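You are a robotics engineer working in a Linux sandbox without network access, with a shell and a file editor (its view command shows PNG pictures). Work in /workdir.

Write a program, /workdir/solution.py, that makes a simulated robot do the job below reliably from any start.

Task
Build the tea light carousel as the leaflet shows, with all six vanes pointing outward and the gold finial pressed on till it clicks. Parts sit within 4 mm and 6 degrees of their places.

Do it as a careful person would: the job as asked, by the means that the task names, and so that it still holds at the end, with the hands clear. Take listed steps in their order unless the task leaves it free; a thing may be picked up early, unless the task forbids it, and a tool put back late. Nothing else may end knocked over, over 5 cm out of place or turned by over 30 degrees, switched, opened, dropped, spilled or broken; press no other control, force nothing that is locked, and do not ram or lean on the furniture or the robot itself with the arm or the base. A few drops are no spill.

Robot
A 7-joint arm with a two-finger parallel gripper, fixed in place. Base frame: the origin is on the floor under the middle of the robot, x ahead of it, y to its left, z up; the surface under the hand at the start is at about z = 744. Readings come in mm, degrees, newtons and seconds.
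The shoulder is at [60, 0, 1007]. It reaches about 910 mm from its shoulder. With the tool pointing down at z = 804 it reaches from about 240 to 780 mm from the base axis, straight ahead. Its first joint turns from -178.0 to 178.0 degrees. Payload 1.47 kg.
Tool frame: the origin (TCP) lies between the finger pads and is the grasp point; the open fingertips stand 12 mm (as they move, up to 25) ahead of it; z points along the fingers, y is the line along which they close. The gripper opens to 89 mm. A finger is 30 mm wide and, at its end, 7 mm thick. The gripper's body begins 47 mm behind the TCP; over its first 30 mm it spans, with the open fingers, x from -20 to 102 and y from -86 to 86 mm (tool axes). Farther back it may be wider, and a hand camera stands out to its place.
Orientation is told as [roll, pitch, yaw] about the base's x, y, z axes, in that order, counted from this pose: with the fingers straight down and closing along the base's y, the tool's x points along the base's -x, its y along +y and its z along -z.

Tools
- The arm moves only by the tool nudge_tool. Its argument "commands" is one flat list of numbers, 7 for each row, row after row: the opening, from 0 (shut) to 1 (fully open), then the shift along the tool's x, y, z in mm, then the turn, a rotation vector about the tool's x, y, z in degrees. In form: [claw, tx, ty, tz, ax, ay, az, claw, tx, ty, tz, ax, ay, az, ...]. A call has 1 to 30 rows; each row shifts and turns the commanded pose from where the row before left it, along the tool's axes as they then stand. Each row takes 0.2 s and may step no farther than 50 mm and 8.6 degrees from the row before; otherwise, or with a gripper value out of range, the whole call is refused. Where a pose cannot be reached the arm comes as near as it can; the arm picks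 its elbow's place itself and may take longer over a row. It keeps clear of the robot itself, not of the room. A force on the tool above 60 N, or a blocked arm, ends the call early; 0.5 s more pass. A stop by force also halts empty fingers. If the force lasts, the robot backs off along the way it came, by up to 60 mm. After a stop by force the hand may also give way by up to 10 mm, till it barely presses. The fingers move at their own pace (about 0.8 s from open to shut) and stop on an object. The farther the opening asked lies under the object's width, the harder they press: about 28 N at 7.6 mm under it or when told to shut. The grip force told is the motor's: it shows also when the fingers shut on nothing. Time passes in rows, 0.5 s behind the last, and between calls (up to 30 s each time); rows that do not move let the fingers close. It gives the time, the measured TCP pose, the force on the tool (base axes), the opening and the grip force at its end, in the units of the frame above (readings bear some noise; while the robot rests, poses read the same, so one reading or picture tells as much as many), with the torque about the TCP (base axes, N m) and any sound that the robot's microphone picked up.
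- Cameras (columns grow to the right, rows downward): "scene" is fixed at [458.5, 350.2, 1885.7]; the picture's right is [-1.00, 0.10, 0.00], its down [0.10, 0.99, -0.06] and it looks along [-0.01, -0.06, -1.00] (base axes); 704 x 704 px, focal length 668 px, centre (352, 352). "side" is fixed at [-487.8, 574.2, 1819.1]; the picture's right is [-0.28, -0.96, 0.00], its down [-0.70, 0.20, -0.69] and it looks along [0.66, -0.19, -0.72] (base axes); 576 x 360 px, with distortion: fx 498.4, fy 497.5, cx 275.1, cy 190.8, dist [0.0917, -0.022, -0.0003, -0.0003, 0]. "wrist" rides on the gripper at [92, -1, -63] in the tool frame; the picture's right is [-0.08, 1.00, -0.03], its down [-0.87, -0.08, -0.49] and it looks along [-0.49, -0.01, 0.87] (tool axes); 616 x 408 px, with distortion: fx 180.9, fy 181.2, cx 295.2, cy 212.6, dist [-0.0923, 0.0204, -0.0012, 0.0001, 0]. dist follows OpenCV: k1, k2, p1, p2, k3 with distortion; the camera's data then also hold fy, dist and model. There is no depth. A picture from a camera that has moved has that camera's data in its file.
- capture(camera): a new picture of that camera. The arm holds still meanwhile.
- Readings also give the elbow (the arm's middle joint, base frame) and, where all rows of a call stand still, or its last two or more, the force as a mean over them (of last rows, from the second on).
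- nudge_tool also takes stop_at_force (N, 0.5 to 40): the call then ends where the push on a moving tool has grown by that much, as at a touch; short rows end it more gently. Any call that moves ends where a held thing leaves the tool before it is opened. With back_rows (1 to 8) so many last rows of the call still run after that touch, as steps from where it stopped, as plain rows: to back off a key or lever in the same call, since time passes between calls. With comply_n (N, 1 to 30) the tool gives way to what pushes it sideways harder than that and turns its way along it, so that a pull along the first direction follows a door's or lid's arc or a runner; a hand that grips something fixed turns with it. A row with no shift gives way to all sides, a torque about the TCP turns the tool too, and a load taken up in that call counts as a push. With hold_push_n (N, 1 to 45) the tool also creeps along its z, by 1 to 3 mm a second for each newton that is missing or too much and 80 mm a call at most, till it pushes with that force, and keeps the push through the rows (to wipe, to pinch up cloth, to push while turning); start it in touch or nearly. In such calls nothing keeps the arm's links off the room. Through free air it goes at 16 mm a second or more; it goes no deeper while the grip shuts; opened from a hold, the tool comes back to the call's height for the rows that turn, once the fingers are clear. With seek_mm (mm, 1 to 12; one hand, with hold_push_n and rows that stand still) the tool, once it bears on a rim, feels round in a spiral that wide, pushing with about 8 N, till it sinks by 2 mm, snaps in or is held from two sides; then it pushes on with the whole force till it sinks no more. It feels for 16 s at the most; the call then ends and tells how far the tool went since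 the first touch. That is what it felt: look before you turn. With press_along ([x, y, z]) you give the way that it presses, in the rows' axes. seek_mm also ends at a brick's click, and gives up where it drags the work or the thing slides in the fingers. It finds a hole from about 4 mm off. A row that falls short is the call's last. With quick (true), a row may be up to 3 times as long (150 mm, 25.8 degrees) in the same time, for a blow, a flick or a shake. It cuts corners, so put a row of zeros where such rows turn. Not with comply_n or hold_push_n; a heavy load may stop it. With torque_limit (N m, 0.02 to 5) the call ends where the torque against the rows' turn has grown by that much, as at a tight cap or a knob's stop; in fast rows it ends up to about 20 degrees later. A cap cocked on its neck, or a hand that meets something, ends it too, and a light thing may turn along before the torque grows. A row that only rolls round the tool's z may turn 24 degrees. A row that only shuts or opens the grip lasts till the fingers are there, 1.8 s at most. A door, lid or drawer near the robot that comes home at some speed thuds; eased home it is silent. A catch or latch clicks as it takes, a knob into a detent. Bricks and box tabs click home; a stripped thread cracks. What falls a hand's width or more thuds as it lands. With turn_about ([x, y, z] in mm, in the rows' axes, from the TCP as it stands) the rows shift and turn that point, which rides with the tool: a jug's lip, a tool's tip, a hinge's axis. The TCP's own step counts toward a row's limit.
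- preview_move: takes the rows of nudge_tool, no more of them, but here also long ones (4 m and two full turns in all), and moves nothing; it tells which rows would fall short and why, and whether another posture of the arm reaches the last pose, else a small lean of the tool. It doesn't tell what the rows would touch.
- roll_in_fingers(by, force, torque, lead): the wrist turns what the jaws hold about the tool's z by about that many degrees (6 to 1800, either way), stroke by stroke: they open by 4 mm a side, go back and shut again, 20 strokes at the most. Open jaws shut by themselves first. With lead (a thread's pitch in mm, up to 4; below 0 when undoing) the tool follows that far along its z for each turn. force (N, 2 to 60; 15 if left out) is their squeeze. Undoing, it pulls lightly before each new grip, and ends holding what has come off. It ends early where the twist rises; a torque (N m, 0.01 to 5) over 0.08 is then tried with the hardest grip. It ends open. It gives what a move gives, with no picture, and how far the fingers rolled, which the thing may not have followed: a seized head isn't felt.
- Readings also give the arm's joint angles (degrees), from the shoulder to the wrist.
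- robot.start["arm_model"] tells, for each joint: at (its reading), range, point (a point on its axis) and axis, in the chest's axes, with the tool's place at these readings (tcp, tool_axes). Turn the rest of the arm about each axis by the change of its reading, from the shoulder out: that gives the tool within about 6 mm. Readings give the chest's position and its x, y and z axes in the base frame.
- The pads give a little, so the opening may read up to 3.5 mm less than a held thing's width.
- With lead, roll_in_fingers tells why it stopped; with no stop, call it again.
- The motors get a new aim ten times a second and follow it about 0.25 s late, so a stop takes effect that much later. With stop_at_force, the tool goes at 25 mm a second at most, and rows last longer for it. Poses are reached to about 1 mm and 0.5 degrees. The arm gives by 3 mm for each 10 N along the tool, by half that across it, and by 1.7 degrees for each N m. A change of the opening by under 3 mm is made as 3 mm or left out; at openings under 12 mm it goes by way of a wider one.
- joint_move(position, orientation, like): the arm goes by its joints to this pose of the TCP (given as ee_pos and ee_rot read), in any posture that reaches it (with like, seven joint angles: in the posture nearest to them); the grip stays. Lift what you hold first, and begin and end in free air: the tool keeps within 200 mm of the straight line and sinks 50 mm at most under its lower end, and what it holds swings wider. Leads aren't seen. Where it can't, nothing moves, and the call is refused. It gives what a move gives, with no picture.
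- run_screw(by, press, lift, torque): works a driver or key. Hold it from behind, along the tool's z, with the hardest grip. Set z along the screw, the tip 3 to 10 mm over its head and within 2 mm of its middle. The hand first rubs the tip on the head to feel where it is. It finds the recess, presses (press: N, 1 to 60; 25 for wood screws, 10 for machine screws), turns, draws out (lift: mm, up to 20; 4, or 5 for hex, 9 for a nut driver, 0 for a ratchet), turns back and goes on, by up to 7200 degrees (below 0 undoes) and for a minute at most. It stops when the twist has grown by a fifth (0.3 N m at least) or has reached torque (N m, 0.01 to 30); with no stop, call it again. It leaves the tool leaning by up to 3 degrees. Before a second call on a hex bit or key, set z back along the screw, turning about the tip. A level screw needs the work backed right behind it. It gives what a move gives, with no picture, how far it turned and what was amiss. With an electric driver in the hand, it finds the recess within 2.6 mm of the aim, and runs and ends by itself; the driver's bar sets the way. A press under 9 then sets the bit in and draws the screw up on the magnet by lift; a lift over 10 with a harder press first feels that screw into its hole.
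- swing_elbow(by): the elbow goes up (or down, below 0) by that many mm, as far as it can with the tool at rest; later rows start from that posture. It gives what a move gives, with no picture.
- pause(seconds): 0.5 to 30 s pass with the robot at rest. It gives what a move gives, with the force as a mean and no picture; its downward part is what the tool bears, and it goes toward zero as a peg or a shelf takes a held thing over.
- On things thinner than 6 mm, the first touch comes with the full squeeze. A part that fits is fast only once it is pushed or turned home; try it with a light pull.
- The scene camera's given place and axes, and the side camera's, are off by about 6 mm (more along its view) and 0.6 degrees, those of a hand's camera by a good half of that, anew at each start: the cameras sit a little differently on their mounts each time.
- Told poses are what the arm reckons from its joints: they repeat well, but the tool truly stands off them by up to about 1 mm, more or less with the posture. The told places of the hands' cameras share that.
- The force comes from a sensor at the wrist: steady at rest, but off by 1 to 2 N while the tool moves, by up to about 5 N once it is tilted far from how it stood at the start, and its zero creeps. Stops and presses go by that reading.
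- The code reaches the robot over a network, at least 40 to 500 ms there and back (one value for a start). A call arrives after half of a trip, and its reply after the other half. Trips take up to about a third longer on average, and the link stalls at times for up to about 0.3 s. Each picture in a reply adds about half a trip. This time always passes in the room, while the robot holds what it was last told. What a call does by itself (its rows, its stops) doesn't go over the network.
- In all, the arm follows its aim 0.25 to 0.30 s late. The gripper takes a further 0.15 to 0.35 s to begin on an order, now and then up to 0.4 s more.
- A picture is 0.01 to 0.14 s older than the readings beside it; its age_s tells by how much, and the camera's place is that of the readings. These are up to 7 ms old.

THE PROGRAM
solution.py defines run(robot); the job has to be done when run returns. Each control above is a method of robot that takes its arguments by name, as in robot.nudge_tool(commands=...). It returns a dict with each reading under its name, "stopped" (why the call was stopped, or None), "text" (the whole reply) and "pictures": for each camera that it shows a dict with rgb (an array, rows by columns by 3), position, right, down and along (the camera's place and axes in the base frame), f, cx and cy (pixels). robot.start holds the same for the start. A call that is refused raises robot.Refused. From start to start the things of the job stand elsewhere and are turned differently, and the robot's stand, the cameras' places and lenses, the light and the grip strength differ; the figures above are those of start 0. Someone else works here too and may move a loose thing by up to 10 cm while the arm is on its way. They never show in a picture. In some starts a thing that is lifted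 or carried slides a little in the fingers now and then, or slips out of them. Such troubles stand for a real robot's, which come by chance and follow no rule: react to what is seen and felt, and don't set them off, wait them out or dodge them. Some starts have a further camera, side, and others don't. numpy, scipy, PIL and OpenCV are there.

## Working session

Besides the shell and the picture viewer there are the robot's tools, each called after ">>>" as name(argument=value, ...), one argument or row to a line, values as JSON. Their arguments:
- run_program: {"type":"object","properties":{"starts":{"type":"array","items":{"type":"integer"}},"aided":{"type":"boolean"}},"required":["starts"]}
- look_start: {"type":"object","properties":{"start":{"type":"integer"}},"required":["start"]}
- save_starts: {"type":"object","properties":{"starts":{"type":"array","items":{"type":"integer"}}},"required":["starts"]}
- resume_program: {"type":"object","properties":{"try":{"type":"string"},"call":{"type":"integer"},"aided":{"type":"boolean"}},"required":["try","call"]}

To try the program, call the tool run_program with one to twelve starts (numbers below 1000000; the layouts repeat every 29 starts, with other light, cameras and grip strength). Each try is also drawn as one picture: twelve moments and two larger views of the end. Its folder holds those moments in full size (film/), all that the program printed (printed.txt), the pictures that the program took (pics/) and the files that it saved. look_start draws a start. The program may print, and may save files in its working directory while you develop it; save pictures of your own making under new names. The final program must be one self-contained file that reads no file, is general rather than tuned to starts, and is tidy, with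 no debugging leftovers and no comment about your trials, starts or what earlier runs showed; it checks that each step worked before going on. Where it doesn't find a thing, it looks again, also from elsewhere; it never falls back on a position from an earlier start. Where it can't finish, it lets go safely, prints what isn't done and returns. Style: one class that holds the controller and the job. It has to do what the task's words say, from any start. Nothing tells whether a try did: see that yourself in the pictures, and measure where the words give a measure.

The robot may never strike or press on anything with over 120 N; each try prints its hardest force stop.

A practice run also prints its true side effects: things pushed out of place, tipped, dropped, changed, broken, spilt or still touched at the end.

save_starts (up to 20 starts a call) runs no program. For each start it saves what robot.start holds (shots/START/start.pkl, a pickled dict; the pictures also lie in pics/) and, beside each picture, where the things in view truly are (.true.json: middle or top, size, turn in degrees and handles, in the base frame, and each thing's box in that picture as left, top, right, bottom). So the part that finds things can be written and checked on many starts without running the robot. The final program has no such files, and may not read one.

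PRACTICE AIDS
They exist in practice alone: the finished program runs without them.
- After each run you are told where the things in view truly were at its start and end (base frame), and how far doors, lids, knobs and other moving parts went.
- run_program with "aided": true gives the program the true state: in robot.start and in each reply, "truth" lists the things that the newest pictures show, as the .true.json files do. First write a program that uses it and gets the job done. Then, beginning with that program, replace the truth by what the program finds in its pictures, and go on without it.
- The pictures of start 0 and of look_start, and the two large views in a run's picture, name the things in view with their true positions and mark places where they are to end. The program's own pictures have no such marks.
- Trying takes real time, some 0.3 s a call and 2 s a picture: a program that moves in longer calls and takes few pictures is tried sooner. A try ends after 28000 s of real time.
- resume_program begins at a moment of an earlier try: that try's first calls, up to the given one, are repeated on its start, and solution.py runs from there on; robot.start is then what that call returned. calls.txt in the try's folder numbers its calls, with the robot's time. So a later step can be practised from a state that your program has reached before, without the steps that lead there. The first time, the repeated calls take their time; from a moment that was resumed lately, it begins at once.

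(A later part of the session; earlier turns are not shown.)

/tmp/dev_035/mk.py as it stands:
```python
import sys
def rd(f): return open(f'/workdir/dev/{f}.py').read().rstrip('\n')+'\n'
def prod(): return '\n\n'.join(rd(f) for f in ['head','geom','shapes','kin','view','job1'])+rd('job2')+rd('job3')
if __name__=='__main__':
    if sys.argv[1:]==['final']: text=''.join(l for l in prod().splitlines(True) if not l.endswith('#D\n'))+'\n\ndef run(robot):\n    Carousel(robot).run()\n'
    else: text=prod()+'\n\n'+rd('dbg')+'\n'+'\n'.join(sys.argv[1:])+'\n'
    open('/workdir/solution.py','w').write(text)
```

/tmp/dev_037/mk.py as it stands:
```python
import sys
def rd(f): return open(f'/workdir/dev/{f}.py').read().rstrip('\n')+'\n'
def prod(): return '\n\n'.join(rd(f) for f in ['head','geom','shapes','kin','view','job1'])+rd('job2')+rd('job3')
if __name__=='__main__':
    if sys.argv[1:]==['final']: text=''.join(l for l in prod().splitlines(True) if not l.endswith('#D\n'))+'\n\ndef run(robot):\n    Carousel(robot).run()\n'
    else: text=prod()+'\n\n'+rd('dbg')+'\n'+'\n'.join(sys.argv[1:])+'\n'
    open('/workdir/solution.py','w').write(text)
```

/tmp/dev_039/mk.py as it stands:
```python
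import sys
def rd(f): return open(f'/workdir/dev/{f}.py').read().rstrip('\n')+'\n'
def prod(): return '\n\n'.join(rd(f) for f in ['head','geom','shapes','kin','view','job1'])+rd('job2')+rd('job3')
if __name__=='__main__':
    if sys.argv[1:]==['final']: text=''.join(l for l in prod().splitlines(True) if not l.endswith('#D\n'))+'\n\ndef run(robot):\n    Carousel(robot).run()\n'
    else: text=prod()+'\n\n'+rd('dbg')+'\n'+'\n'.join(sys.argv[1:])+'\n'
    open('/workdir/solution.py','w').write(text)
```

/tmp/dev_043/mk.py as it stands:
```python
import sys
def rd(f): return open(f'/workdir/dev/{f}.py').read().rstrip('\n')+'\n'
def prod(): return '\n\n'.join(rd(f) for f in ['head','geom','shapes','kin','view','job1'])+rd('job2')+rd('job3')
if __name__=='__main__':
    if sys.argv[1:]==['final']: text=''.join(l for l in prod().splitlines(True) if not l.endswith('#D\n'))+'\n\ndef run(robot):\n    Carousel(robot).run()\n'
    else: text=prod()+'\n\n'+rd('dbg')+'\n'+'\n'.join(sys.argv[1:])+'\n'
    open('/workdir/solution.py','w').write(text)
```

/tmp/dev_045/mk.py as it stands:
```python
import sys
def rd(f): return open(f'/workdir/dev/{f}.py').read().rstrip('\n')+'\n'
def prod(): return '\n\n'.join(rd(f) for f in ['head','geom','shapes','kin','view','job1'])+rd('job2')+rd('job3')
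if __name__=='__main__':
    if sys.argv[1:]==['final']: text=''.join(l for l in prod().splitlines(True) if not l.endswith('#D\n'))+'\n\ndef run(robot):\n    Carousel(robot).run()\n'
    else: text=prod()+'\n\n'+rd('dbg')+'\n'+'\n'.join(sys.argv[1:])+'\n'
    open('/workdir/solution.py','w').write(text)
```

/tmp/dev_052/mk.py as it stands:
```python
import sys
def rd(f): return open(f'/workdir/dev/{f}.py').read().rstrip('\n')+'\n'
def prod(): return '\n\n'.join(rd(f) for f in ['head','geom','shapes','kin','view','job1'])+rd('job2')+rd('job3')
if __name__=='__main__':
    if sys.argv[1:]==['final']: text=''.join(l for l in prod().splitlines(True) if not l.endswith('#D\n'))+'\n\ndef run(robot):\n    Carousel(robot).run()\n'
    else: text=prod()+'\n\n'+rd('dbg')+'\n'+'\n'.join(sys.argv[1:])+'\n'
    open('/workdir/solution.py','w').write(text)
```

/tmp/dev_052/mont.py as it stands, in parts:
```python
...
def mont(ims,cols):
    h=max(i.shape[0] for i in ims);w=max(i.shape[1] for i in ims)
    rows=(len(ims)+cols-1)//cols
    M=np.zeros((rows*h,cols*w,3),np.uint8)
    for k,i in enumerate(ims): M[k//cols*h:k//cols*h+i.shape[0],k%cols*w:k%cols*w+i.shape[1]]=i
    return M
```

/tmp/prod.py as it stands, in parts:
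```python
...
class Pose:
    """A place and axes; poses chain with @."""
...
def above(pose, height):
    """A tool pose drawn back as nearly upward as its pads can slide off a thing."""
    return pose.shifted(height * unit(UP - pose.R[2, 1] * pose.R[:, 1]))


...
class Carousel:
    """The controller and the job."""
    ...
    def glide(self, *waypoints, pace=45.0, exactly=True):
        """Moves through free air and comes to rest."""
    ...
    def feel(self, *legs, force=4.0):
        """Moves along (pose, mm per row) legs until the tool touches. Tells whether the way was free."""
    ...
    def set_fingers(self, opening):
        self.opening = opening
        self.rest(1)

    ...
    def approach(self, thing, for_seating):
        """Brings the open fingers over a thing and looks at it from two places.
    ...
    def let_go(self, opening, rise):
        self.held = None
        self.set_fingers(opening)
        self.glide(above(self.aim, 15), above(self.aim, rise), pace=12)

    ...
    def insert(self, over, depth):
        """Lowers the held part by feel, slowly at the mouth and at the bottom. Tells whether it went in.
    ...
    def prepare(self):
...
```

```bash
cd /workdir && cat > solution.py <<'E'
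import numpy as np
from scipy.spatial.transform import Rotation
def run(robot):
    st = {"r": robot.start, "o": 38.4}
    def fingers(o):
        st["o"] = o; st["r"] = r = robot.nudge_tool(commands=[o / 88.8, 0, 0, 0, 0, 0, 0]); return r["gripper_width"], r["grip_force"]
    def go(p):
        r = st["r"]; R = Rotation.from_euler("xyz", r["ee_rot"], degrees=True).as_matrix() @ np.diag([-1, 1, -1.])
        d = R.T @ (np.array(p) - r["ee_pos"]); n = int(np.linalg.norm(d) / 35) + 1
        st["r"] = robot.nudge_tool(commands=[st["o"] / 88.8, *(d / n), 0, 0, 0] * n + [st["o"] / 88.8, 0, 0, 0, 0, 0, 0] * 2)
    def test(start):
        out = []
        for d in np.arange(2, 9, 0.5):
            fingers(start); w, f = fingers(37.4 - d); out.append(f"{d}:{w}/{f}")
            if w < 35 and f < 8: break
        print(start, " ".join(out))
    test(38.6)
    fingers(55); go([416, 157, 900]); go([460, -411, 900]); go([460, -411, 800]); go([460, -411, 771.2]); test(42)
E
```

```text
(no output)
```

>>> resume_program(
  try="054_start186",
  call=57,
)

```text
start 186: the program ran to its end; ended at 139 s after 23 calls; force stops 0; side effects: carousel light1 broken; the hand isn't clear of carousel light0; picture: runs/057_start186/film.png
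truly, at the start (base frame, mm): carousel base middle [497.0, -88.0, 764.0], turned 69.0 degrees; tea light middle [509.0, -431.0, 748.0], turned -102.0 degrees; tea light middle [460.0, -411.0, 748.0], turned -38.0 degrees; tea light middle [281.0, -229.0, 748.0], turned 42.0 degrees; tea light middle [416.0, 157.0, 748.0], turned 145.0 degrees; carousel spindle middle [489.0, -324.0, 846.0], turned -138.0 degrees; turntable middle [337.0, 102.0, 754.0], turned -179.0 degrees; fir tree middle [281.0, -443.0, 768.0], turned -65.0 degrees; fir tree middle [305.0, -396.0, 768.0], turned 37.0 degrees; fir tree middle [330.0, -286.0, 768.0], turned -166.0 degrees; fir tree middle [491.0, -254.0, 768.0], turned 174.0 degrees; vane hub middle [379.0, -593.0, 748.0], turned 153.0 degrees; wooden vane middle [584.0, 342.0, 747.0], turned 168.0 degrees; wooden vane middle [694.0, 77.0, 747.0], turned -42.0 degrees; wooden vane middle [354.0, 271.0, 747.0], turned 27.0 degrees; wooden vane middle [409.0, 364.0, 747.0], turned 147.0 degrees
truly, at the end (base frame, mm): carousel base middle [497.0, -88.0, 764.0], turned 69.0 degrees; tea light middle [509.0, -431.0, 748.0], turned -102.0 degrees; tea light middle [460.0, -411.0, 748.0], turned -38.0 degrees; tea light middle [573.0, -55.0, 767.0], turned 124.0 degrees; tea light middle [416.0, 157.0, 748.0], turned 145.0 degrees; carousel spindle middle [489.0, -324.0, 846.0], turned -140.0 degrees; turntable middle [337.0, 102.0, 754.0], turned -179.0 degrees; fir tree middle [281.0, -443.0, 768.0], turned -65.0 degrees; fir tree middle [305.0, -396.0, 768.0], turned 37.0 degrees; fir tree middle [330.0, -286.0, 768.0], turned -166.0 degrees; fir tree middle [491.0, -254.0, 768.0], turned 174.0 degrees; vane hub middle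 [379.0, -593.0, 748.0], turned 153.0 degrees; wooden vane middle [584.0, 342.0, 747.0], turned 168.0 degrees; wooden vane middle [694.0, 77.0, 747.0], turned -42.0 degrees; wooden vane middle [354.0, 271.0, 747.0], turned 27.0 degrees; wooden vane middle [409.0, 364.0, 747.0], turned 147.0 degrees
38.6 2.0:36.8/3.0 2.5:36.4/5.5 3.0:36.4/5.8 3.5:35.6/7.2 4.0:35.6/5.6 4.5:34.8/6.8
42 2.0:36.4/2.4 2.5:33.6/22.6 3.0:34.4/0.2
```

```bash
cd /workdir && cat > solution.py <<'E'
import numpy as np
def run(robot):
    st = {"r": robot.start}
    def fingers(o, n=1):
        t = st["r"]["time"]; st["r"] = r = robot.nudge_tool(commands=[o / 88.8, 0, 0, 0, 0, 0, 0] * n)
        extra = [l for l in r["text"].split("\n") if not l.startswith(("chest", "elbow", "joint", "ee_", "ft_", "grip", "time", "mean"))]
        return f'{r["gripper_width"]}/{r["grip_force"]}/{r["time"] - t:.1f}' + "".join(extra)[:80]
    for start, ask in ((38.6, 34.9), (42, 34.9), (38.4, 33.4), (50, 33.4)):
        out = []
        for k in range(12):
            fingers(start); out.append(fingers(ask))
        print(start, ask, " ".join(out), "|", fingers(ask, 10))
E
```

```text
(no output)
```

>>> resume_program(
  try="054_start186",
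  call=57,
)

```text
start 186: the program ran to its end; ended at 241 s after 100 calls; force stops 0; side effects: carousel light3 broken; the hand isn't clear of carousel light3; picture: runs/058_start186/film.png
truly, at the start (base frame, mm): carousel base middle [497.0, -88.0, 764.0], turned 69.0 degrees; tea light middle [509.0, -431.0, 748.0], turned -102.0 degrees; tea light middle [460.0, -411.0, 748.0], turned -38.0 degrees; tea light middle [281.0, -229.0, 748.0], turned 42.0 degrees; tea light middle [416.0, 157.0, 748.0], turned 145.0 degrees; carousel spindle middle [489.0, -324.0, 846.0], turned -138.0 degrees; turntable middle [337.0, 102.0, 754.0], turned -179.0 degrees; fir tree middle [281.0, -443.0, 768.0], turned -65.0 degrees; fir tree middle [305.0, -396.0, 768.0], turned 37.0 degrees; fir tree middle [330.0, -286.0, 768.0], turned -166.0 degrees; fir tree middle [491.0, -254.0, 768.0], turned 174.0 degrees; vane hub middle [379.0, -593.0, 748.0], turned 153.0 degrees; wooden vane middle [584.0, 342.0, 747.0], turned 168.0 degrees; wooden vane middle [694.0, 77.0, 747.0], turned -42.0 degrees; wooden vane middle [354.0, 271.0, 747.0], turned 27.0 degrees; wooden vane middle [409.0, 364.0, 747.0], turned 147.0 degrees
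truly, at the end (base frame, mm): carousel base middle [497.0, -88.0, 764.0], turned 69.0 degrees; tea light middle [509.0, -431.0, 748.0], turned -102.0 degrees; tea light middle [460.0, -411.0, 748.0], turned -38.0 degrees; tea light middle [573.0, -55.0, 767.0], turned 124.0 degrees; tea light middle [417.0, 157.0, 748.0], turned 145.0 degrees; carousel spindle middle [489.0, -324.0, 846.0], turned -138.0 degrees; turntable middle [337.0, 102.0, 754.0], turned -179.0 degrees; fir tree middle [281.0, -443.0, 768.0], turned -65.0 degrees; fir tree middle [305.0, -396.0, 768.0], turned 37.0 degrees; fir tree middle [330.0, -286.0, 768.0], turned -166.0 degrees; fir tree middle [491.0, -254.0, 768.0], turned 174.0 degrees; vane hub middle [379.0, -593.0, 748.0], turned 153.0 degrees; wooden vane middle [584.0, 342.0, 747.0], turned 168.0 degrees; wooden vane middle [694.0, 77.0, 747.0], turned -42.0 degrees; wooden vane middle [354.0, 271.0, 747.0], turned 27.0 degrees; wooden vane middle [409.0, 364.0, 747.0], turned 147.0 degrees
38.6 34.9 36.4/6.1/1.3 36.0/9.4/1.3 35.6/1.2/1.3 35.6/2.3/1.4 35.6/0.7/1.4 35.6/2.1/1.3 35.6/2.4/1.3 36.0/1.0/1.4 35.6/2.0/1.4 35.6/1.7/1.3 36.0/0.9/1.4 35.6/2.2/1.4 | 35.6/2.2/2.6
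42 34.9 35.6/2.2/1.3 36.0/0.5/1.2 35.6/2.1/1.2 36.0/1.0/1.2 35.6/1.9/1.3 35.6/2.0/1.2 36.0/1.0/1.3 35.6/2.2/1.0 36.0/1.3/1.2 35.6/2.6/1.2 35.6/2.7/1.3 36.0/0.9/1.2 | 36.0/1.2/2.6
38.4 33.4 35.2/5.8/1.1 35.2/6.4/1.5 35.2/6.7/1.1 35.2/6.3/1.6 35.2/6.0/1.2 35.2/5.7/1.4 35.2/6.4/1.4 35.2/6.3/1.0 37.6/0.0/2.3stopped in row 1: the held thing left the tool; the commanded pose is now the me 33.6/0.1/1.2 33.6/0.1/1.2 33.6/0.0/1.0 | 33.6/0.0/2.7
50 33.4 33.6/0.1/1.2 33.6/0.1/1.4 33.6/0.1/1.2 33.6/0.1/1.4 33.6/0.0/1.2 33.6/0.0/1.2 33.6/0.0/1.2 33.6/0.0/1.4 33.6/0.2/1.3 33.6/0.1/1.2 33.6/0.0/1.2 33.6/0.2/1.2 | 33.6/0.0/2.6
```

```bash
cd /workdir && cat > solution.py <<'E'
import numpy as np
def run(robot):
    st = {"r": robot.start}
    def fingers(o, n=1):
        st["r"] = r = robot.nudge_tool(commands=[o / 88.8, 0, 0, 0, 0, 0, 0] * n)
        return f'{r["gripper_width"]}/{r["grip_force"]}/{r["ft_force"][2]}'
    robot.capture(camera="wrist")
    for start, ask in ((38.6, 34.9), (38.4, 33.4), (38.4, 33.4), (38.4, 32), (38.4, 30)):
        out = []
        for k in range(5):
            fingers(start); out.append(fingers(ask))
        print(start, ask, " ".join(out), st["r"]["ee_pos"])
    robot.capture(camera="wrist"); fingers(50); robot.capture(camera="wrist")
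E
```

```text
(no output)
```

>>> resume_program(
  try="054_start186",
  call=57,
)

```text
start 186: the program ran to its end; ended at 169 s after 54 calls; force stops 0; side effects: carousel light3 broken; the hand isn't clear of carousel light3; picture: runs/059_start186/film.png
truly, at the start (base frame, mm): carousel base middle [497.0, -88.0, 764.0], turned 69.0 degrees; tea light middle [509.0, -431.0, 748.0], turned -102.0 degrees; tea light middle [460.0, -411.0, 748.0], turned -38.0 degrees; tea light middle [281.0, -229.0, 748.0], turned 42.0 degrees; tea light middle [416.0, 157.0, 748.0], turned 145.0 degrees; carousel spindle middle [489.0, -324.0, 846.0], turned -138.0 degrees; turntable middle [337.0, 102.0, 754.0], turned -179.0 degrees; fir tree middle [281.0, -443.0, 768.0], turned -65.0 degrees; fir tree middle [305.0, -396.0, 768.0], turned 37.0 degrees; fir tree middle [330.0, -286.0, 768.0], turned -166.0 degrees; fir tree middle [491.0, -254.0, 768.0], turned 174.0 degrees; vane hub middle [379.0, -593.0, 748.0], turned 153.0 degrees; wooden vane middle [584.0, 342.0, 747.0], turned 168.0 degrees; wooden vane middle [694.0, 77.0, 747.0], turned -42.0 degrees; wooden vane middle [354.0, 271.0, 747.0], turned 27.0 degrees; wooden vane middle [409.0, 364.0, 747.0], turned 147.0 degrees
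truly, at the end (base frame, mm): carousel base middle [497.0, -88.0, 764.0], turned 69.0 degrees; tea light middle [509.0, -431.0, 748.0], turned -102.0 degrees; tea light middle [460.0, -411.0, 748.0], turned -38.0 degrees; tea light middle [573.0, -55.0, 767.0], turned 124.0 degrees; tea light middle [416.0, 157.0, 748.0], turned 145.0 degrees; carousel spindle middle [489.0, -324.0, 846.0], turned -138.0 degrees; turntable middle [337.0, 102.0, 754.0], turned -179.0 degrees; fir tree middle [281.0, -443.0, 768.0], turned -65.0 degrees; fir tree middle [305.0, -396.0, 768.0], turned 37.0 degrees; fir tree middle [330.0, -286.0, 768.0], turned -166.0 degrees; fir tree middle [491.0, -254.0, 768.0], turned 174.0 degrees; vane hub middle [379.0, -593.0, 748.0], turned 153.0 degrees; wooden vane middle [584.0, 342.0, 747.0], turned 168.0 degrees; wooden vane middle [694.0, 77.0, 747.0], turned -42.0 degrees; wooden vane middle [354.0, 271.0, 747.0], turned 27.0 degrees; wooden vane middle [409.0, 364.0, 747.0], turned 147.0 degrees
38.6 34.9 36.4/6.1/-0.1 36.4/5.2/0.0 36.4/6.4/-0.2 36.4/3.5/0.0 40.8/0.0/-0.7 [416.3, 156.9, 770.8]
38.4 33.4 33.2/0.2/-0.4 33.2/0.0/-0.4 33.2/0.1/-0.5 33.2/0.1/-0.4 33.2/0.1/-0.5 [416.3, 156.9, 770.8]
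38.4 33.4 33.2/0.1/-0.5 33.2/0.1/-0.4 33.2/0.2/-0.4 33.2/0.1/-0.4 33.2/0.1/-0.3 [416.3, 156.9, 770.8]
38.4 32 32.4/0.1/-0.4 32.4/0.2/-0.4 32.4/0.1/-0.4 32.4/0.0/-0.3 32.4/0.0/-0.4 [416.3, 156.9, 770.8]
38.4 30 28.8/0.1/-0.5 29.6/0.1/-0.4 29.6/0.0/-0.4 29.6/0.1/-0.3 29.6/0.0/-0.4 [416.3, 156.9, 770.9]
```

```bash
cd /workdir && python3 - <<'E'
exec(open('/workdir/dev/tl.py').read())
fs=sorted(glob.glob('/workdir/runs/059_*/pics/*wrist.png'))
ims=[cv2.resize(cv2.imread(f)[190:330,250:400],None,fx=2.6,fy=2.6,interpolation=cv2.INTER_CUBIC) for f in fs[-3:]]
cv2.imwrite('/workdir/v/a.png',mont(ims,3))
E
```

```text
(no output)
```

View /workdir/v/a.png

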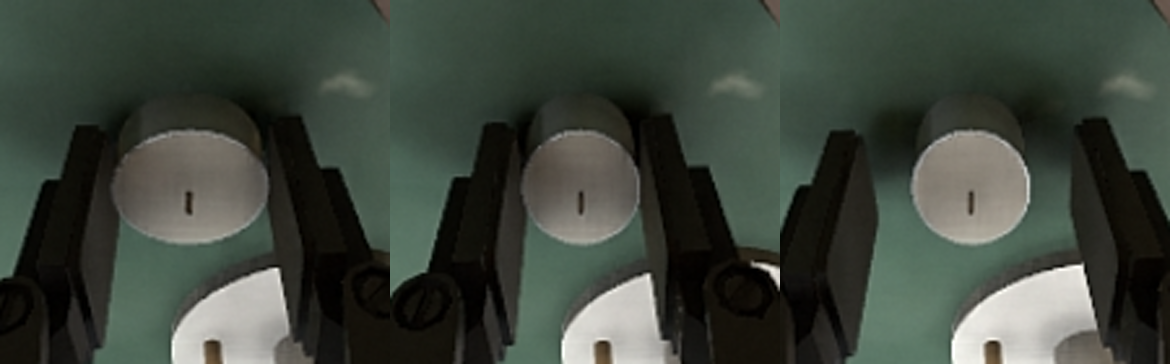

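```bash
cd /workdir && sed -n 128,160p dev/shapes.py; grep -n -A4 "^def tip_ahead" dev/*.py | head -8; cat > dev/t19.py <<'E'
def cycles(j, n, under):
    w0 = 37.9 * j.scale; out = []; w = w0
    for k in range(n):
        j.set_fingers(w + 1); j.set_fingers(w - under); f = j.reply['grip_force']
        odd = abs(j.width - (w - 0.6)) > 0.9
        out.append('%.0f' % f + ('[%.1f]' % (j.width - w0) if odd else ''))
        if odd:
            while j.reply['grip_force'] < 2 and j.opening > 20: j.set_fingers(j.opening - 3)
            w = j.width + 0.4
            if w < 24: break
    return ' '.join(out)
def run(robot):
    j = Carousel(robot); j.prepare()
    for k, t in enumerate(sorted(j.all('tea light'), key=j.reach_to)):
        try:
            g, _, views = j.approach(t, True)
            pose = t.pose @ g.pose
            name, change = CASES[k]
            pose = pose @ Pose(20 * UP) @ change @ Pose(-20 * UP)
            j.glide(above(pose, 65), above(pose, 20), pace=15); j.feel((pose, 2.5))
            print(name, t.pose.p.round(), j.reply['ee_rot'], cycles(j, 30, 4))
            j.let_go(55, 65)
        except Trouble as e: print(e)
E
python3 - <<'E'
import sys; sys.path.insert(0,'/workdir/dev')
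import mk
open('/workdir/solution.py','w').write(mk.prod()+'\n\nCarousel.report = lambda *a: None\nCASES=[("as is",Pose()),("rx",Pose(R=rx(2))),("deep",Pose(3*UP)),("ry",Pose(R=ry(10)))]\n'+open('/workdir/dev/t19.py').read())
E
```

```text
        points += [(grid - depth[:, None] * solid.normals[nearest])[shell], solid.corners, creases[::3]]
    return np.vstack(points)


def round_grasps(name, scale, upright):
    """Grasps across a round part whose axis has that upward share, with the tool leaning in the part's x-z plane.

    Those off the middle of the pads, less deep or leaning far only serve to fetch it from a tight or distant spot."""
    radius, low, along, play = {"tea light": (18.95, 5.6, 13, 12), "spindle": (7, 114, 100, 14),
                                "turntable": (13, 7.6, 16, 12), "tree": (10.95, 2.8, 7, 10),
                                "hub": (28.5, 3.5, 13, 10), "finial": (9.95, 6, 10, 10)}[name]
    width, grasps, lying, inverted = 2 * radius * scale, [], abs(upright) < 0.7, upright <= -0.7
    leans = ((45, 53, 61, 75, 90, 105, 120) if lying else (52, 58, 64) if inverted else (34, 40) if name == "turntable"
             else (0, 10, 18, 26, 34))
    far = () if lying or inverted else (43, 49)
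    leans = sorted({sign * lean for sign in (1, -1) for lean in leans + far})
    for lean, (aside, back) in product(leans, ((0, 0), (10, 0), (-10, 0), (0, 4.5))):
        R, usual = hand(0, lean), not (aside or back)
        reach, sink = 15 * np.abs(R[[0, 2], 0])
        if lying:
            tip = [np.sign(lean) * max(reach + 2.2 - width / 2, -9), 0, along * scale]
        else:
            beyond = 9 if inverted else 0 if aside else 1 if name == "turntable" else 5
            tip = [-np.sign(lean) * beyond, 0, low * scale + sink]
        short = max(1.2 * (name == "tea light"), 1.8 + sink - tip[2])
        pose = Pose(tip, R) @ Pose([aside, 0, -tip_ahead(width) - min(back, radius - 5.5)])
        pose = resting(HUB_TOP * scale, 180) @ pose if inverted else pose
        cost = (100 / lean if inverted else lean / 45) ** 2 + 0.2 * (lean < 0) + 5 * (not usual)
        firm = usual and abs(lean) < 65 and abs(lean) not in far and not inverted
        grasps.append(Grasp(pose, width, width + (play if usual else 7), short, cost, firm))
    return grasps


dev/shapes.py:95:def tip_ahead(opening):
dev/shapes.py-96-    """How far the fingertips stand ahead of the TCP; they swing on 55 mm links."""
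dev/shapes.py-97-    return np.sqrt(55**2 - (opening / 2 - 9) ** 2) - 29.9
dev/shapes.py-98-
dev/shapes.py-99-
```

>>> run_program(
  starts=[186,63,157],
  aided=true,
)

```text
start 186: the program ran to its end; ended at 449 s after 300 calls; force stops 0; side effects: carousel light0 broken; carousel light1 broken; carousel light2 broken; carousel light3 broken; picture: runs/060_start186/film.png
truly, at the start (base frame, mm): carousel base middle [497.0, -88.0, 764.0], turned 69.0 degrees; tea light middle [509.0, -431.0, 748.0], turned -102.0 degrees; tea light middle [460.0, -411.0, 748.0], turned -38.0 degrees; tea light middle [281.0, -229.0, 748.0], turned 42.0 degrees; tea light middle [416.0, 157.0, 748.0], turned 145.0 degrees; carousel spindle middle [489.0, -324.0, 846.0], turned -138.0 degrees; turntable middle [337.0, 102.0, 754.0], turned -179.0 degrees; fir tree middle [281.0, -443.0, 768.0], turned -65.0 degrees; fir tree middle [305.0, -396.0, 768.0], turned 37.0 degrees; fir tree middle [330.0, -286.0, 768.0], turned -166.0 degrees; fir tree middle [491.0, -254.0, 768.0], turned 174.0 degrees; vane hub middle [379.0, -593.0, 748.0], turned 153.0 degrees; wooden vane middle [584.0, 342.0, 747.0], turned 168.0 degrees; wooden vane middle [694.0, 77.0, 747.0], turned -42.0 degrees; wooden vane middle [354.0, 271.0, 747.0], turned 27.0 degrees; wooden vane middle [409.0, 364.0, 747.0], turned 147.0 degrees
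truly, at the end (base frame, mm): carousel base middle [497.0, -88.0, 764.0], turned 69.0 degrees; tea light middle [509.0, -431.0, 748.0], turned -102.0 degrees; tea light middle [459.0, -410.0, 748.0], turned -38.0 degrees; tea light middle [281.0, -230.0, 748.0], turned 42.0 degrees; tea light middle [418.0, 157.0, 748.0], turned 145.0 degrees; carousel spindle middle [489.0, -324.0, 846.0], turned -138.0 degrees; turntable middle [337.0, 102.0, 754.0], turned -179.0 degrees; fir tree middle [281.0, -443.0, 768.0], turned -65.0 degrees; fir tree middle [305.0, -396.0, 768.0], turned 37.0 degrees; fir tree middle [330.0, -286.0, 768.0], turned -166.0 degrees; fir tree middle [491.0, -254.0, 768.0], turned 174.0 degrees; vane hub middle [379.0, -593.0, 748.0], turned 153.0 degrees; wooden vane middle [584.0, 342.0, 747.0], turned 168.0 degrees; wooden vane middle [694.0, 77.0, 747.0], turned -42.0 degrees; wooden vane middle [354.0, 271.0, 747.0], turned 27.0 degrees; wooden vane middle [409.0, 364.0, 747.0], turned 147.0 degrees
as is [ 281. -229.  741.] [0.1, -9.8, 89.9] 6[-2.3] 6[-3.9] 10 8[-5.1] 8[-6.3] 11[-7.5] 13 11 11 11 11 11 11 12 10 10 12 11 11 10 11 11 10 9 9 11 9 9 9 10
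rx [416. 156. 741.] [-1.8, 0.1, -166.2] 4[-2.3] 9[-3.9] 6[-5.5] 10 8[-6.7] 10 8 9 8 8 7 8 7 8 7 8 8 8 8 7 8 8 8 7 8 8 8 9 8 8
deep [ 460. -411.  741.] [-0.2, -10.2, 136.0] 7[-2.3] 6[-4.3] 9[-5.5] 10 11 11 10 9 9 11 11 10 10 9 9 9 11 11 10 10 9 9 11 11[-6.7] 9[-7.9] 13 11 11 12 12
ry [ 509. -431.  741.] [-0.1, 0.1, 151.4] 9[-1.9] 9 8[-3.1] 7[-4.7] 11[-5.9] 12 12 11 11 12 11 9 10 9 11 10 11 10 11 10 11 9 11 11 10 10 11 11 9 11

start 63: the program ran to its end; ended at 542 s after 304 calls; force stops 0; side effects: none; picture: runs/060_start63/film.png
truly, at the start (base frame, mm): carousel base middle [479.0, 1.0, 762.0], turned -70.0 degrees; tea light middle [541.0, -387.0, 745.0], turned 139.0 degrees; tea light middle [395.0, -184.0, 745.0], turned -102.0 degrees; tea light middle [409.0, -313.0, 745.0], turned -158.0 degrees; tea light middle [311.0, 407.0, 745.0], turned -44.0 degrees; carousel spindle middle [611.0, -230.0, 844.0], turned 111.0 degrees; turntable middle [353.0, 203.0, 751.0], turned -81.0 degrees; fir tree middle [439.0, -194.0, 766.0], turned -98.0 degrees; fir tree middle [300.0, -166.0, 766.0], turned -160.0 degrees; fir tree middle [349.0, -375.0, 766.0], turned 113.0 degrees; fir tree middle [636.0, -46.0, 766.0], turned 126.0 degrees; vane hub middle [631.0, -452.0, 745.0], turned 167.0 degrees; wooden vane middle [477.0, 534.0, 744.0], turned 146.0 degrees; wooden vane middle [500.0, 373.0, 764.0], turned 8.0 degrees; wooden vane middle [508.0, 321.0, 764.0], turned 8.0 degrees; wooden vane middle [261.0, 268.0, 744.0], turned -94.0 degrees
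truly, at the end (base frame, mm): carousel base middle [479.0, 1.0, 762.0], turned -70.0 degrees; tea light middle [541.0, -388.0, 745.0], turned 139.0 degrees; tea light middle [395.0, -184.0, 745.0], turned -102.0 degrees; tea light middle [409.0, -312.0, 745.0], turned -159.0 degrees; tea light middle [311.0, 408.0, 745.0], turned -44.0 degrees; carousel spindle middle [611.0, -230.0, 844.0], turned 111.0 degrees; turntable middle [353.0, 203.0, 751.0], turned -81.0 degrees; fir tree middle [439.0, -194.0, 766.0], turned -98.0 degrees; fir tree middle [300.0, -166.0, 766.0], turned -160.0 degrees; fir tree middle [349.0, -375.0, 766.0], turned 113.0 degrees; fir tree middle [636.0, -46.0, 766.0], turned 126.0 degrees; vane hub middle [631.0, -452.0, 745.0], turned 167.0 degrees; wooden vane middle [477.0, 534.0, 744.0], turned 146.0 degrees; wooden vane middle [500.0, 373.0, 764.0], turned 8.0 degrees; wooden vane middle [508.0, 321.0, 764.0], turned 8.0 degrees; wooden vane middle [261.0, 268.0, 744.0], turned -94.0 degrees
as is [ 396. -184.  738.] [0.1, 0.0, 168.0] 8 8 8 8 8 7 7 8 7 8 8 7 8 7 8 8 8 8 8 8 8 8 8 8 8 9 8 8 8 8
rx [ 409. -313.  738.] [-1.9, -0.2, 162.8] 7 8 6 6 7 6 6 6 6 6 6 5 6 5 5 5 5 5 5 6 5 5 6 6 6 6 6 5 6 6
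deep [311. 408. 738.] [-0.1, 0.0, 162.8] 8 8 8 8 8 8 8 8 8 8 8 8 8 8 8 8 8 8 8 8 8 7 8 7 8 7 7 8 8 8
ry [ 541. -387.  738.] [0.0, 10.0, 162.6] 8 8 8 7 8 8 8 8 7 8 8 8 8 7 8 8 7 7 8 7 7 8 8 8 7 8 7 7 7 8

start 157: the program ran to its end; ended at 440 s after 303 calls; force stops 0; side effects: none; picture: runs/060_start157/film.png
truly, at the start (base frame, mm): carousel base middle [497.0, -88.0, 764.0], turned 69.0 degrees; tea light middle [509.0, -431.0, 748.0], turned -102.0 degrees; tea light middle [460.0, -411.0, 748.0], turned -38.0 degrees; tea light middle [281.0, -229.0, 748.0], turned 42.0 degrees; tea light middle [416.0, 157.0, 748.0], turned 145.0 degrees; carousel spindle middle [489.0, -324.0, 846.0], turned -138.0 degrees; turntable middle [337.0, 102.0, 754.0], turned -179.0 degrees; fir tree middle [281.0, -443.0, 768.0], turned -65.0 degrees; fir tree middle [305.0, -396.0, 768.0], turned 37.0 degrees; fir tree middle [330.0, -286.0, 768.0], turned -166.0 degrees; fir tree middle [491.0, -254.0, 768.0], turned 174.0 degrees; vane hub middle [379.0, -593.0, 748.0], turned 153.0 degrees; wooden vane middle [583.0, 341.0, 747.0], turned 168.0 degrees; wooden vane middle [693.0, 77.0, 747.0], turned -40.0 degrees; wooden vane middle [354.0, 269.0, 747.0], turned 27.0 degrees; wooden vane middle [409.0, 364.0, 747.0], turned 149.0 degrees
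truly, at the end (base frame, mm): carousel base middle [497.0, -88.0, 764.0], turned 69.0 degrees; tea light middle [509.0, -431.0, 748.0], turned -102.0 degrees; tea light middle [461.0, -412.0, 748.0], turned -38.0 degrees; tea light middle [282.0, -226.0, 748.0], turned 41.0 degrees; tea light middle [417.0, 157.0, 748.0], turned 145.0 degrees; carousel spindle middle [489.0, -324.0, 846.0], turned -138.0 degrees; turntable middle [337.0, 102.0, 754.0], turned -179.0 degrees; fir tree middle [281.0, -443.0, 768.0], turned -65.0 degrees; fir tree middle [305.0, -396.0, 768.0], turned 37.0 degrees; fir tree middle [330.0, -286.0, 768.0], turned -166.0 degrees; fir tree middle [491.0, -254.0, 768.0], turned 174.0 degrees; vane hub middle [379.0, -593.0, 748.0], turned 153.0 degrees; wooden vane middle [583.0, 341.0, 747.0], turned 168.0 degrees; wooden vane middle [693.0, 77.0, 747.0], turned -40.0 degrees; wooden vane middle [354.0, 269.0, 747.0], turned 27.0 degrees; wooden vane middle [409.0, 364.0, 747.0], turned 149.0 degrees
as is [ 281. -229.  741.] [0.0, -10.1, 91.5] 9 8 8 9 8 8 9 8 8 8 9 8 8 8 8 8 8 8 8 8 8 8 8 8 9 8 8 9 9 8
rx [416. 157. 741.] [-2.2, 0.0, -166.3] 9 9 11 8 8 8 8 8 8 8 8 8 8 8 10 8 8 8 8 8 8 8 8 9 8 8 8 8 8 7
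deep [ 460. -411.  741.] [-0.1, -10.1, 136.5] 8 9 8 8 8 8 8 8 8 8 8 8 8 8 9 9 8 9 8 8 8 9 8 8 8 8 7 8 8 8
ry [ 509. -431.  741.] [-0.1, 0.2, 153.9] 8 8 8 8 8 8 8 9 9 8 8 8 8 8 8 9 8 8 8 8 8 8 8 8 8 8 9 8 8 8
```

```bash
cd /workdir && cat > dev/t19.py <<'E'
def cycles(j, n, steps):
    w0 = 37.9 * j.scale; out = []; w = w0
    for k in range(n):
        for s in steps:
            j.set_fingers(w + s)
            if s < 0 or j.reply['stopped']: out.append('%.1f/%.0f' % (j.width - w0, j.reply['grip_force']) + ('!' if j.reply['stopped'] else ''))
        out[-1] += ';'
        if j.reply['grip_force'] < 0.5: break
    return ' '.join(out)
def run(robot):
    j = Carousel(robot); j.prepare()
    for k, t in enumerate(sorted(j.all('tea light'), key=j.reach_to)):
        try:
            g, _, views = j.approach(t, True)
            pose = t.pose @ g.pose
            j.glide(above(pose, 65), above(pose, 20), pace=15); j.feel((pose, 2.5))
            print(CASES[k], cycles(j, 12, CASES[k]))
            j.let_go(55, 65)
        except Trouble as e: print(e)
    out = []
    for o in (40, 35, 40, 37, 34, 31, 60, 0):
        t = j.reply['time']; j.set_fingers(o); out.append('%d:%.1f/%.1f/%.1f' % (o, j.width, j.reply['grip_force'], j.reply['time'] - t))
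    print(*out)
E
python3 - <<'E'
import sys; sys.path.insert(0,'/workdir/dev')
import mk
open('/workdir/solution.py','w').write(mk.prod()+'\n\nCarousel.report = lambda *a: None\nCASES=[(1.2,-2.0),(1,-3),(3,-0.7,-3.8),(0.3,-2.8)]\n'+open('/workdir/dev/t19.py').read())
E
```

```text
(no output)
```

>>> run_program(
  starts=[186,9,126],
  aided=true,
)

```text
start 186: the program ran to its end; ended at 178 s after 110 calls; force stops 0; side effects: carousel light1 broken; carousel light2 broken; carousel light3 broken; picture: runs/061_start186/film.png
truly, at the start (base frame, mm): carousel base middle [497.0, -88.0, 764.0], turned 69.0 degrees; tea light middle [509.0, -431.0, 748.0], turned -102.0 degrees; tea light middle [460.0, -411.0, 748.0], turned -38.0 degrees; tea light middle [281.0, -229.0, 748.0], turned 42.0 degrees; tea light middle [416.0, 157.0, 748.0], turned 145.0 degrees; carousel spindle middle [489.0, -324.0, 846.0], turned -138.0 degrees; turntable middle [337.0, 102.0, 754.0], turned -179.0 degrees; fir tree middle [281.0, -443.0, 768.0], turned -65.0 degrees; fir tree middle [305.0, -396.0, 768.0], turned 37.0 degrees; fir tree middle [330.0, -286.0, 768.0], turned -166.0 degrees; fir tree middle [491.0, -254.0, 768.0], turned 174.0 degrees; vane hub middle [379.0, -593.0, 748.0], turned 153.0 degrees; wooden vane middle [584.0, 342.0, 747.0], turned 168.0 degrees; wooden vane middle [694.0, 77.0, 747.0], turned -42.0 degrees; wooden vane middle [354.0, 271.0, 747.0], turned 27.0 degrees; wooden vane middle [409.0, 364.0, 747.0], turned 147.0 degrees
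truly, at the end (base frame, mm): carousel base middle [497.0, -88.0, 764.0], turned 69.0 degrees; tea light middle [509.0, -431.0, 748.0], turned -102.0 degrees; tea light middle [460.0, -412.0, 748.0], turned -38.0 degrees; tea light middle [281.0, -229.0, 748.0], turned 42.0 degrees; tea light middle [416.0, 156.0, 748.0], turned 145.0 degrees; carousel spindle middle [489.0, -324.0, 846.0], turned -138.0 degrees; turntable middle [337.0, 102.0, 754.0], turned -179.0 degrees; fir tree middle [281.0, -443.0, 768.0], turned -65.0 degrees; fir tree middle [305.0, -396.0, 768.0], turned 37.0 degrees; fir tree middle [330.0, -286.0, 768.0], turned -166.0 degrees; fir tree middle [491.0, -254.0, 768.0], turned 174.0 degrees; vane hub middle [379.0, -593.0, 748.0], turned 153.0 degrees; wooden vane middle [584.0, 342.0, 747.0], turned 168.0 degrees; wooden vane middle [694.0, 77.0, 747.0], turned -42.0 degrees; wooden vane middle [354.0, 271.0, 747.0], turned 27.0 degrees; wooden vane middle [409.0, 364.0, 747.0], turned 147.0 degrees
(1.2, -2.0) -0.7/3; -6.3/0;
(1, -3) 6.9/0!;
(3, -0.7, -3.8) -0.3/0 -2.3/5; -0.7/0 -2.3/3; -0.7/0 -3.1/7; -1.1/0 -3.9/0;
(0.3, -2.8) -0.7/7; -0.7/7; -0.7/7; -0.7/7; -0.7/7; -0.7/7; -0.7/6; -0.7/7; -0.7/6; -0.7/6; -0.7/7; -0.7/7;
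40:39.6/0.1/1.2 35:34.8/0.0/1.0 40:39.6/0.1/1.3 37:36.8/0.0/1.4 34:33.6/0.1/1.4 31:30.8/0.0/1.3 60:59.6/0.1/1.5 0:0.0/22.1/1.6

start 9: the program ran to its end; ended at 299 s after 183 calls; force stops 0; side effects: none; picture: runs/061_start9/film.png
truly, at the start (base frame, mm): carousel base middle [532.0, -116.0, 754.0], turned 75.0 degrees; tea light middle [350.0, -168.0, 739.0], turned 33.0 degrees; tea light middle [327.0, -385.0, 739.0], turned -79.0 degrees; tea light middle [586.0, -527.0, 739.0], turned -110.0 degrees; tea light middle [600.0, -256.0, 739.0], turned -118.0 degrees; carousel spindle middle [470.0, -274.0, 833.0], turned -49.0 degrees; turntable middle [354.0, -70.0, 744.0], turned -17.0 degrees; fir tree middle [543.0, -371.0, 758.0], turned -162.0 degrees; fir tree middle [332.0, -297.0, 758.0], turned -116.0 degrees; fir tree middle [564.0, -418.0, 758.0], turned 113.0 degrees; fir tree middle [757.0, -440.0, 758.0], turned -64.0 degrees; vane hub middle [299.0, 158.0, 739.0], turned 101.0 degrees; wooden vane middle [525.0, 381.0, 738.0], turned -113.0 degrees; wooden vane middle [366.0, 387.0, 738.0], turned 109.0 degrees; wooden vane middle [361.0, 210.0, 738.0], turned 166.0 degrees; wooden vane middle [602.0, 163.0, 738.0], turned 45.0 degrees
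truly, at the end (base frame, mm): carousel base middle [532.0, -116.0, 754.0], turned 75.0 degrees; tea light middle [351.0, -168.0, 739.0], turned 33.0 degrees; tea light middle [327.0, -385.0, 739.0], turned -79.0 degrees; tea light middle [586.0, -527.0, 739.0], turned -111.0 degrees; tea light middle [600.0, -255.0, 739.0], turned -119.0 degrees; carousel spindle middle [470.0, -274.0, 833.0], turned -49.0 degrees; turntable middle [354.0, -70.0, 744.0], turned -17.0 degrees; fir tree middle [543.0, -371.0, 758.0], turned -162.0 degrees; fir tree middle [332.0, -297.0, 758.0], turned -116.0 degrees; fir tree middle [564.0, -418.0, 758.0], turned 113.0 degrees; fir tree middle [757.0, -440.0, 758.0], turned -64.0 degrees; vane hub middle [299.0, 158.0, 739.0], turned 101.0 degrees; wooden vane middle [525.0, 381.0, 738.0], turned -113.0 degrees; wooden vane middle [366.0, 387.0, 738.0], turned 109.0 degrees; wooden vane middle [361.0, 210.0, 738.0], turned 166.0 degrees; wooden vane middle [602.0, 163.0, 738.0], turned 45.0 degrees
(1.2, -2.0) -0.9/4; -0.9/3; -0.9/2; -0.9/2; -0.9/2; -0.9/2; -0.9/2; -0.9/2; -0.9/2; -0.9/2; -0.9/2; -0.9/3;
(1, -3) -0.4/5; -0.4/5; -0.4/5; -0.4/5; -0.4/5; -0.4/5; -0.4/5; -0.4/5; -0.4/5; -0.4/5; -0.4/5; -0.4/5;
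(3, -0.7, -3.8) -0.2/2 -0.9/6; -0.4/0 -1.3/6; -0.9/0 -1.3/7; -0.9/0 -1.3/5; -0.9/0 -1.3/5; -0.9/0 -1.3/5; -0.9/0 -1.3/6; -0.9/0 -1.3/6; -0.9/0 -1.3/5; -0.9/0 -1.3/6; -0.9/0 -1.3/5; -0.9/0 -1.3/5;
(0.3, -2.8) -0.4/6; -0.4/6; -0.4/6; -0.4/6; -0.4/6; -0.4/6; -0.4/6; -0.4/6; -0.4/7; -0.4/6; -0.4/6; -0.4/6;
40:40.0/0.0/1.3 35:34.9/0.0/1.3 40:40.0/0.1/1.3 37:36.8/0.0/1.5 34:34.0/0.1/1.4 31:30.8/0.0/1.5 60:60.1/0.1/1.6 0:0.0/19.7/1.7

start 126: the program ran to its end; ended at 324 s after 176 calls; force stops 0; side effects: none; picture: runs/061_start126/film.png
truly, at the start (base frame, mm): carousel base middle [447.0, 351.0, 763.0], turned 141.0 degrees; tea light middle [484.0, 153.0, 747.0], turned -49.0 degrees; tea light middle [572.0, 151.0, 747.0], turned -118.0 degrees; tea light middle [385.0, 185.0, 747.0], turned -5.0 degrees; tea light middle [520.0, 195.0, 747.0], turned -85.0 degrees; carousel spindle middle [615.0, 228.0, 841.0], turned 4.0 degrees; turntable middle [120.0, 383.0, 753.0], turned 42.0 degrees; fir tree middle [446.0, 26.0, 767.0], turned 164.0 degrees; fir tree middle [657.0, 31.0, 767.0], turned 1.0 degrees; fir tree middle [633.0, 132.0, 767.0], turned -174.0 degrees; fir tree middle [531.0, 56.0, 767.0], turned 6.0 degrees; vane hub middle [265.0, 251.0, 747.0], turned 162.0 degrees; wooden vane middle [156.0, 755.0, 746.0], turned -173.0 degrees; wooden vane middle [88.0, 609.0, 746.0], turned -43.0 degrees; wooden vane middle [268.0, 630.0, 765.0], turned 51.0 degrees; wooden vane middle [-51.0, 490.0, 746.0], turned 110.0 degrees
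truly, at the end (base frame, mm): carousel base middle [447.0, 351.0, 763.0], turned 141.0 degrees; tea light middle [485.0, 153.0, 747.0], turned -49.0 degrees; tea light middle [573.0, 151.0, 747.0], turned -118.0 degrees; tea light middle [385.0, 185.0, 747.0], turned -5.0 degrees; tea light middle [521.0, 195.0, 747.0], turned -85.0 degrees; carousel spindle middle [615.0, 228.0, 841.0], turned 4.0 degrees; turntable middle [120.0, 383.0, 753.0], turned 42.0 degrees; fir tree middle [446.0, 26.0, 767.0], turned 164.0 degrees; fir tree middle [657.0, 31.0, 767.0], turned 1.0 degrees; fir tree middle [633.0, 132.0, 767.0], turned -174.0 degrees; fir tree middle [531.0, 56.0, 767.0], turned 6.0 degrees; vane hub middle [265.0, 251.0, 747.0], turned 162.0 degrees; wooden vane middle [156.0, 755.0, 746.0], turned -173.0 degrees; wooden vane middle [88.0, 609.0, 746.0], turned -43.0 degrees; wooden vane middle [268.0, 630.0, 765.0], turned 51.0 degrees; wooden vane middle [-51.0, 490.0, 746.0], turned 110.0 degrees
(1.2, -2.0) -0.0/5; -0.0/7; -0.0/8; -0.0/7; -0.0/7; -0.0/8; -0.0/7; -0.0/7; -0.0/7; -0.0/7; -0.0/7; -0.0/7;
(1, -3) -0.0/12; -0.0/9; -0.0/10; -0.0/10; -0.0/10; -0.0/10; -0.0/9; -0.0/10; -0.0/11; -0.0/10; -0.0/10; -0.0/10;
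(3, -0.7, -3.8) -0.3/1 -0.3/12; -0.0/0 -0.3/12; -0.0/0 -0.3/12; -0.0/0 -0.3/12; -0.0/0 -0.3/12; -0.3/0 -0.3/12; -0.0/0 -0.3/12; -0.3/0 -0.3/12; -0.0/0 -0.3/13; -0.3/0 -0.3/12; -0.3/0 -0.3/12; -0.0/0 -0.3/12;
(0.3, -2.8) -0.0/9; -0.0/10; -0.0/10; -0.0/10; -0.0/10; -0.0/10; -0.0/10; -0.0/10; -0.0/9; -0.0/10; -0.0/9; -0.0/9;
40:39.5/0.1/1.4 35:34.6/0.1/1.5 40:39.5/0.0/1.5 37:36.5/0.0/1.6 34:33.4/0.0/1.6 31:30.4/0.1/1.7 60:60.4/0.0/1.7 0:0.0/20.7/2.3
```

```bash
cd /workdir && python3 - <<'E'
import sys; sys.path.insert(0,'/workdir/dev')
import mk
t=open('/workdir/dev/t19.py').read()
t=t[:t.index('    out = []\n    for o in')]
open('/workdir/dev/t19.py','w').write(t)
open('/workdir/solution.py','w').write(mk.prod()+'\n\nCarousel.report = lambda *a: None\nCASES=[(0.3,-2.8),(0.3,-2.8),(0.3,-2.8),(1.2,-2.0)]\n'+t)
E
```

```text
(no output)
```

>>> run_program(
  starts=[186],
  aided=true,
)

```text
start 186: the program ran to its end; ended at 186 s after 118 calls; force stops 0; side effects: carousel light0 broken; carousel light3 broken; picture: runs/062_start186/film.png
truly, at the start (base frame, mm): carousel base middle [497.0, -88.0, 764.0], turned 69.0 degrees; tea light middle [509.0, -431.0, 748.0], turned -102.0 degrees; tea light middle [460.0, -411.0, 748.0], turned -38.0 degrees; tea light middle [281.0, -229.0, 748.0], turned 42.0 degrees; tea light middle [416.0, 157.0, 748.0], turned 145.0 degrees; carousel spindle middle [489.0, -324.0, 846.0], turned -138.0 degrees; turntable middle [337.0, 102.0, 754.0], turned -179.0 degrees; fir tree middle [281.0, -443.0, 768.0], turned -65.0 degrees; fir tree middle [305.0, -396.0, 768.0], turned 37.0 degrees; fir tree middle [330.0, -286.0, 768.0], turned -166.0 degrees; fir tree middle [491.0, -254.0, 768.0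], turned 174.0 degrees; vane hub middle [379.0, -593.0, 748.0], turned 153.0 degrees; wooden vane middle [584.0, 342.0, 747.0], turned 168.0 degrees; wooden vane middle [694.0, 77.0, 747.0], turned -42.0 degrees; wooden vane middle [354.0, 271.0, 747.0], turned 27.0 degrees; wooden vane middle [409.0, 364.0, 747.0], turned 147.0 degrees
truly, at the end (base frame, mm): carousel base middle [497.0, -88.0, 764.0], turned 69.0 degrees; tea light middle [509.0, -431.0, 748.0], turned -102.0 degrees; tea light middle [460.0, -411.0, 748.0], turned -38.0 degrees; tea light middle [281.0, -228.0, 748.0], turned 42.0 degrees; tea light middle [417.0, 156.0, 748.0], turned 145.0 degrees; carousel spindle middle [489.0, -324.0, 846.0], turned -138.0 degrees; turntable middle [337.0, 102.0, 754.0], turned -179.0 degrees; fir tree middle [281.0, -443.0, 768.0], turned -65.0 degrees; fir tree middle [305.0, -396.0, 768.0], turned 37.0 degrees; fir tree middle [330.0, -286.0, 768.0], turned -166.0 degrees; fir tree middle [491.0, -254.0, 768.0], turned 174.0 degrees; vane hub middle [379.0, -593.0, 748.0], turned 153.0 degrees; wooden vane middle [584.0, 342.0, 747.0], turned 168.0 degrees; wooden vane middle [694.0, 77.0, 747.0], turned -42.0 degrees; wooden vane middle [354.0, 271.0, 747.0], turned 27.0 degrees; wooden vane middle [409.0, 364.0, 747.0], turned 147.0 degrees
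(0.3, -2.8) -1.1/7; -1.1/6; -1.1/7; -1.1/7; -1.1/6; -1.1/6; -1.1/6; -1.1/6; -1.1/7; -1.1/6; -1.1/6; -1.1/6;
(0.3, -2.8) -1.5/4; -1.1/4; -5.5/0;
(0.3, -2.8) -0.7/6; -0.7/6; -0.7/6; -0.7/7; -0.7/6; -0.7/6; -0.7/6; -0.7/7; -0.7/6; -0.7/6; -0.7/6; -0.7/7;
(1.2, -2.0) -0.7/4; 6.1/0;
```

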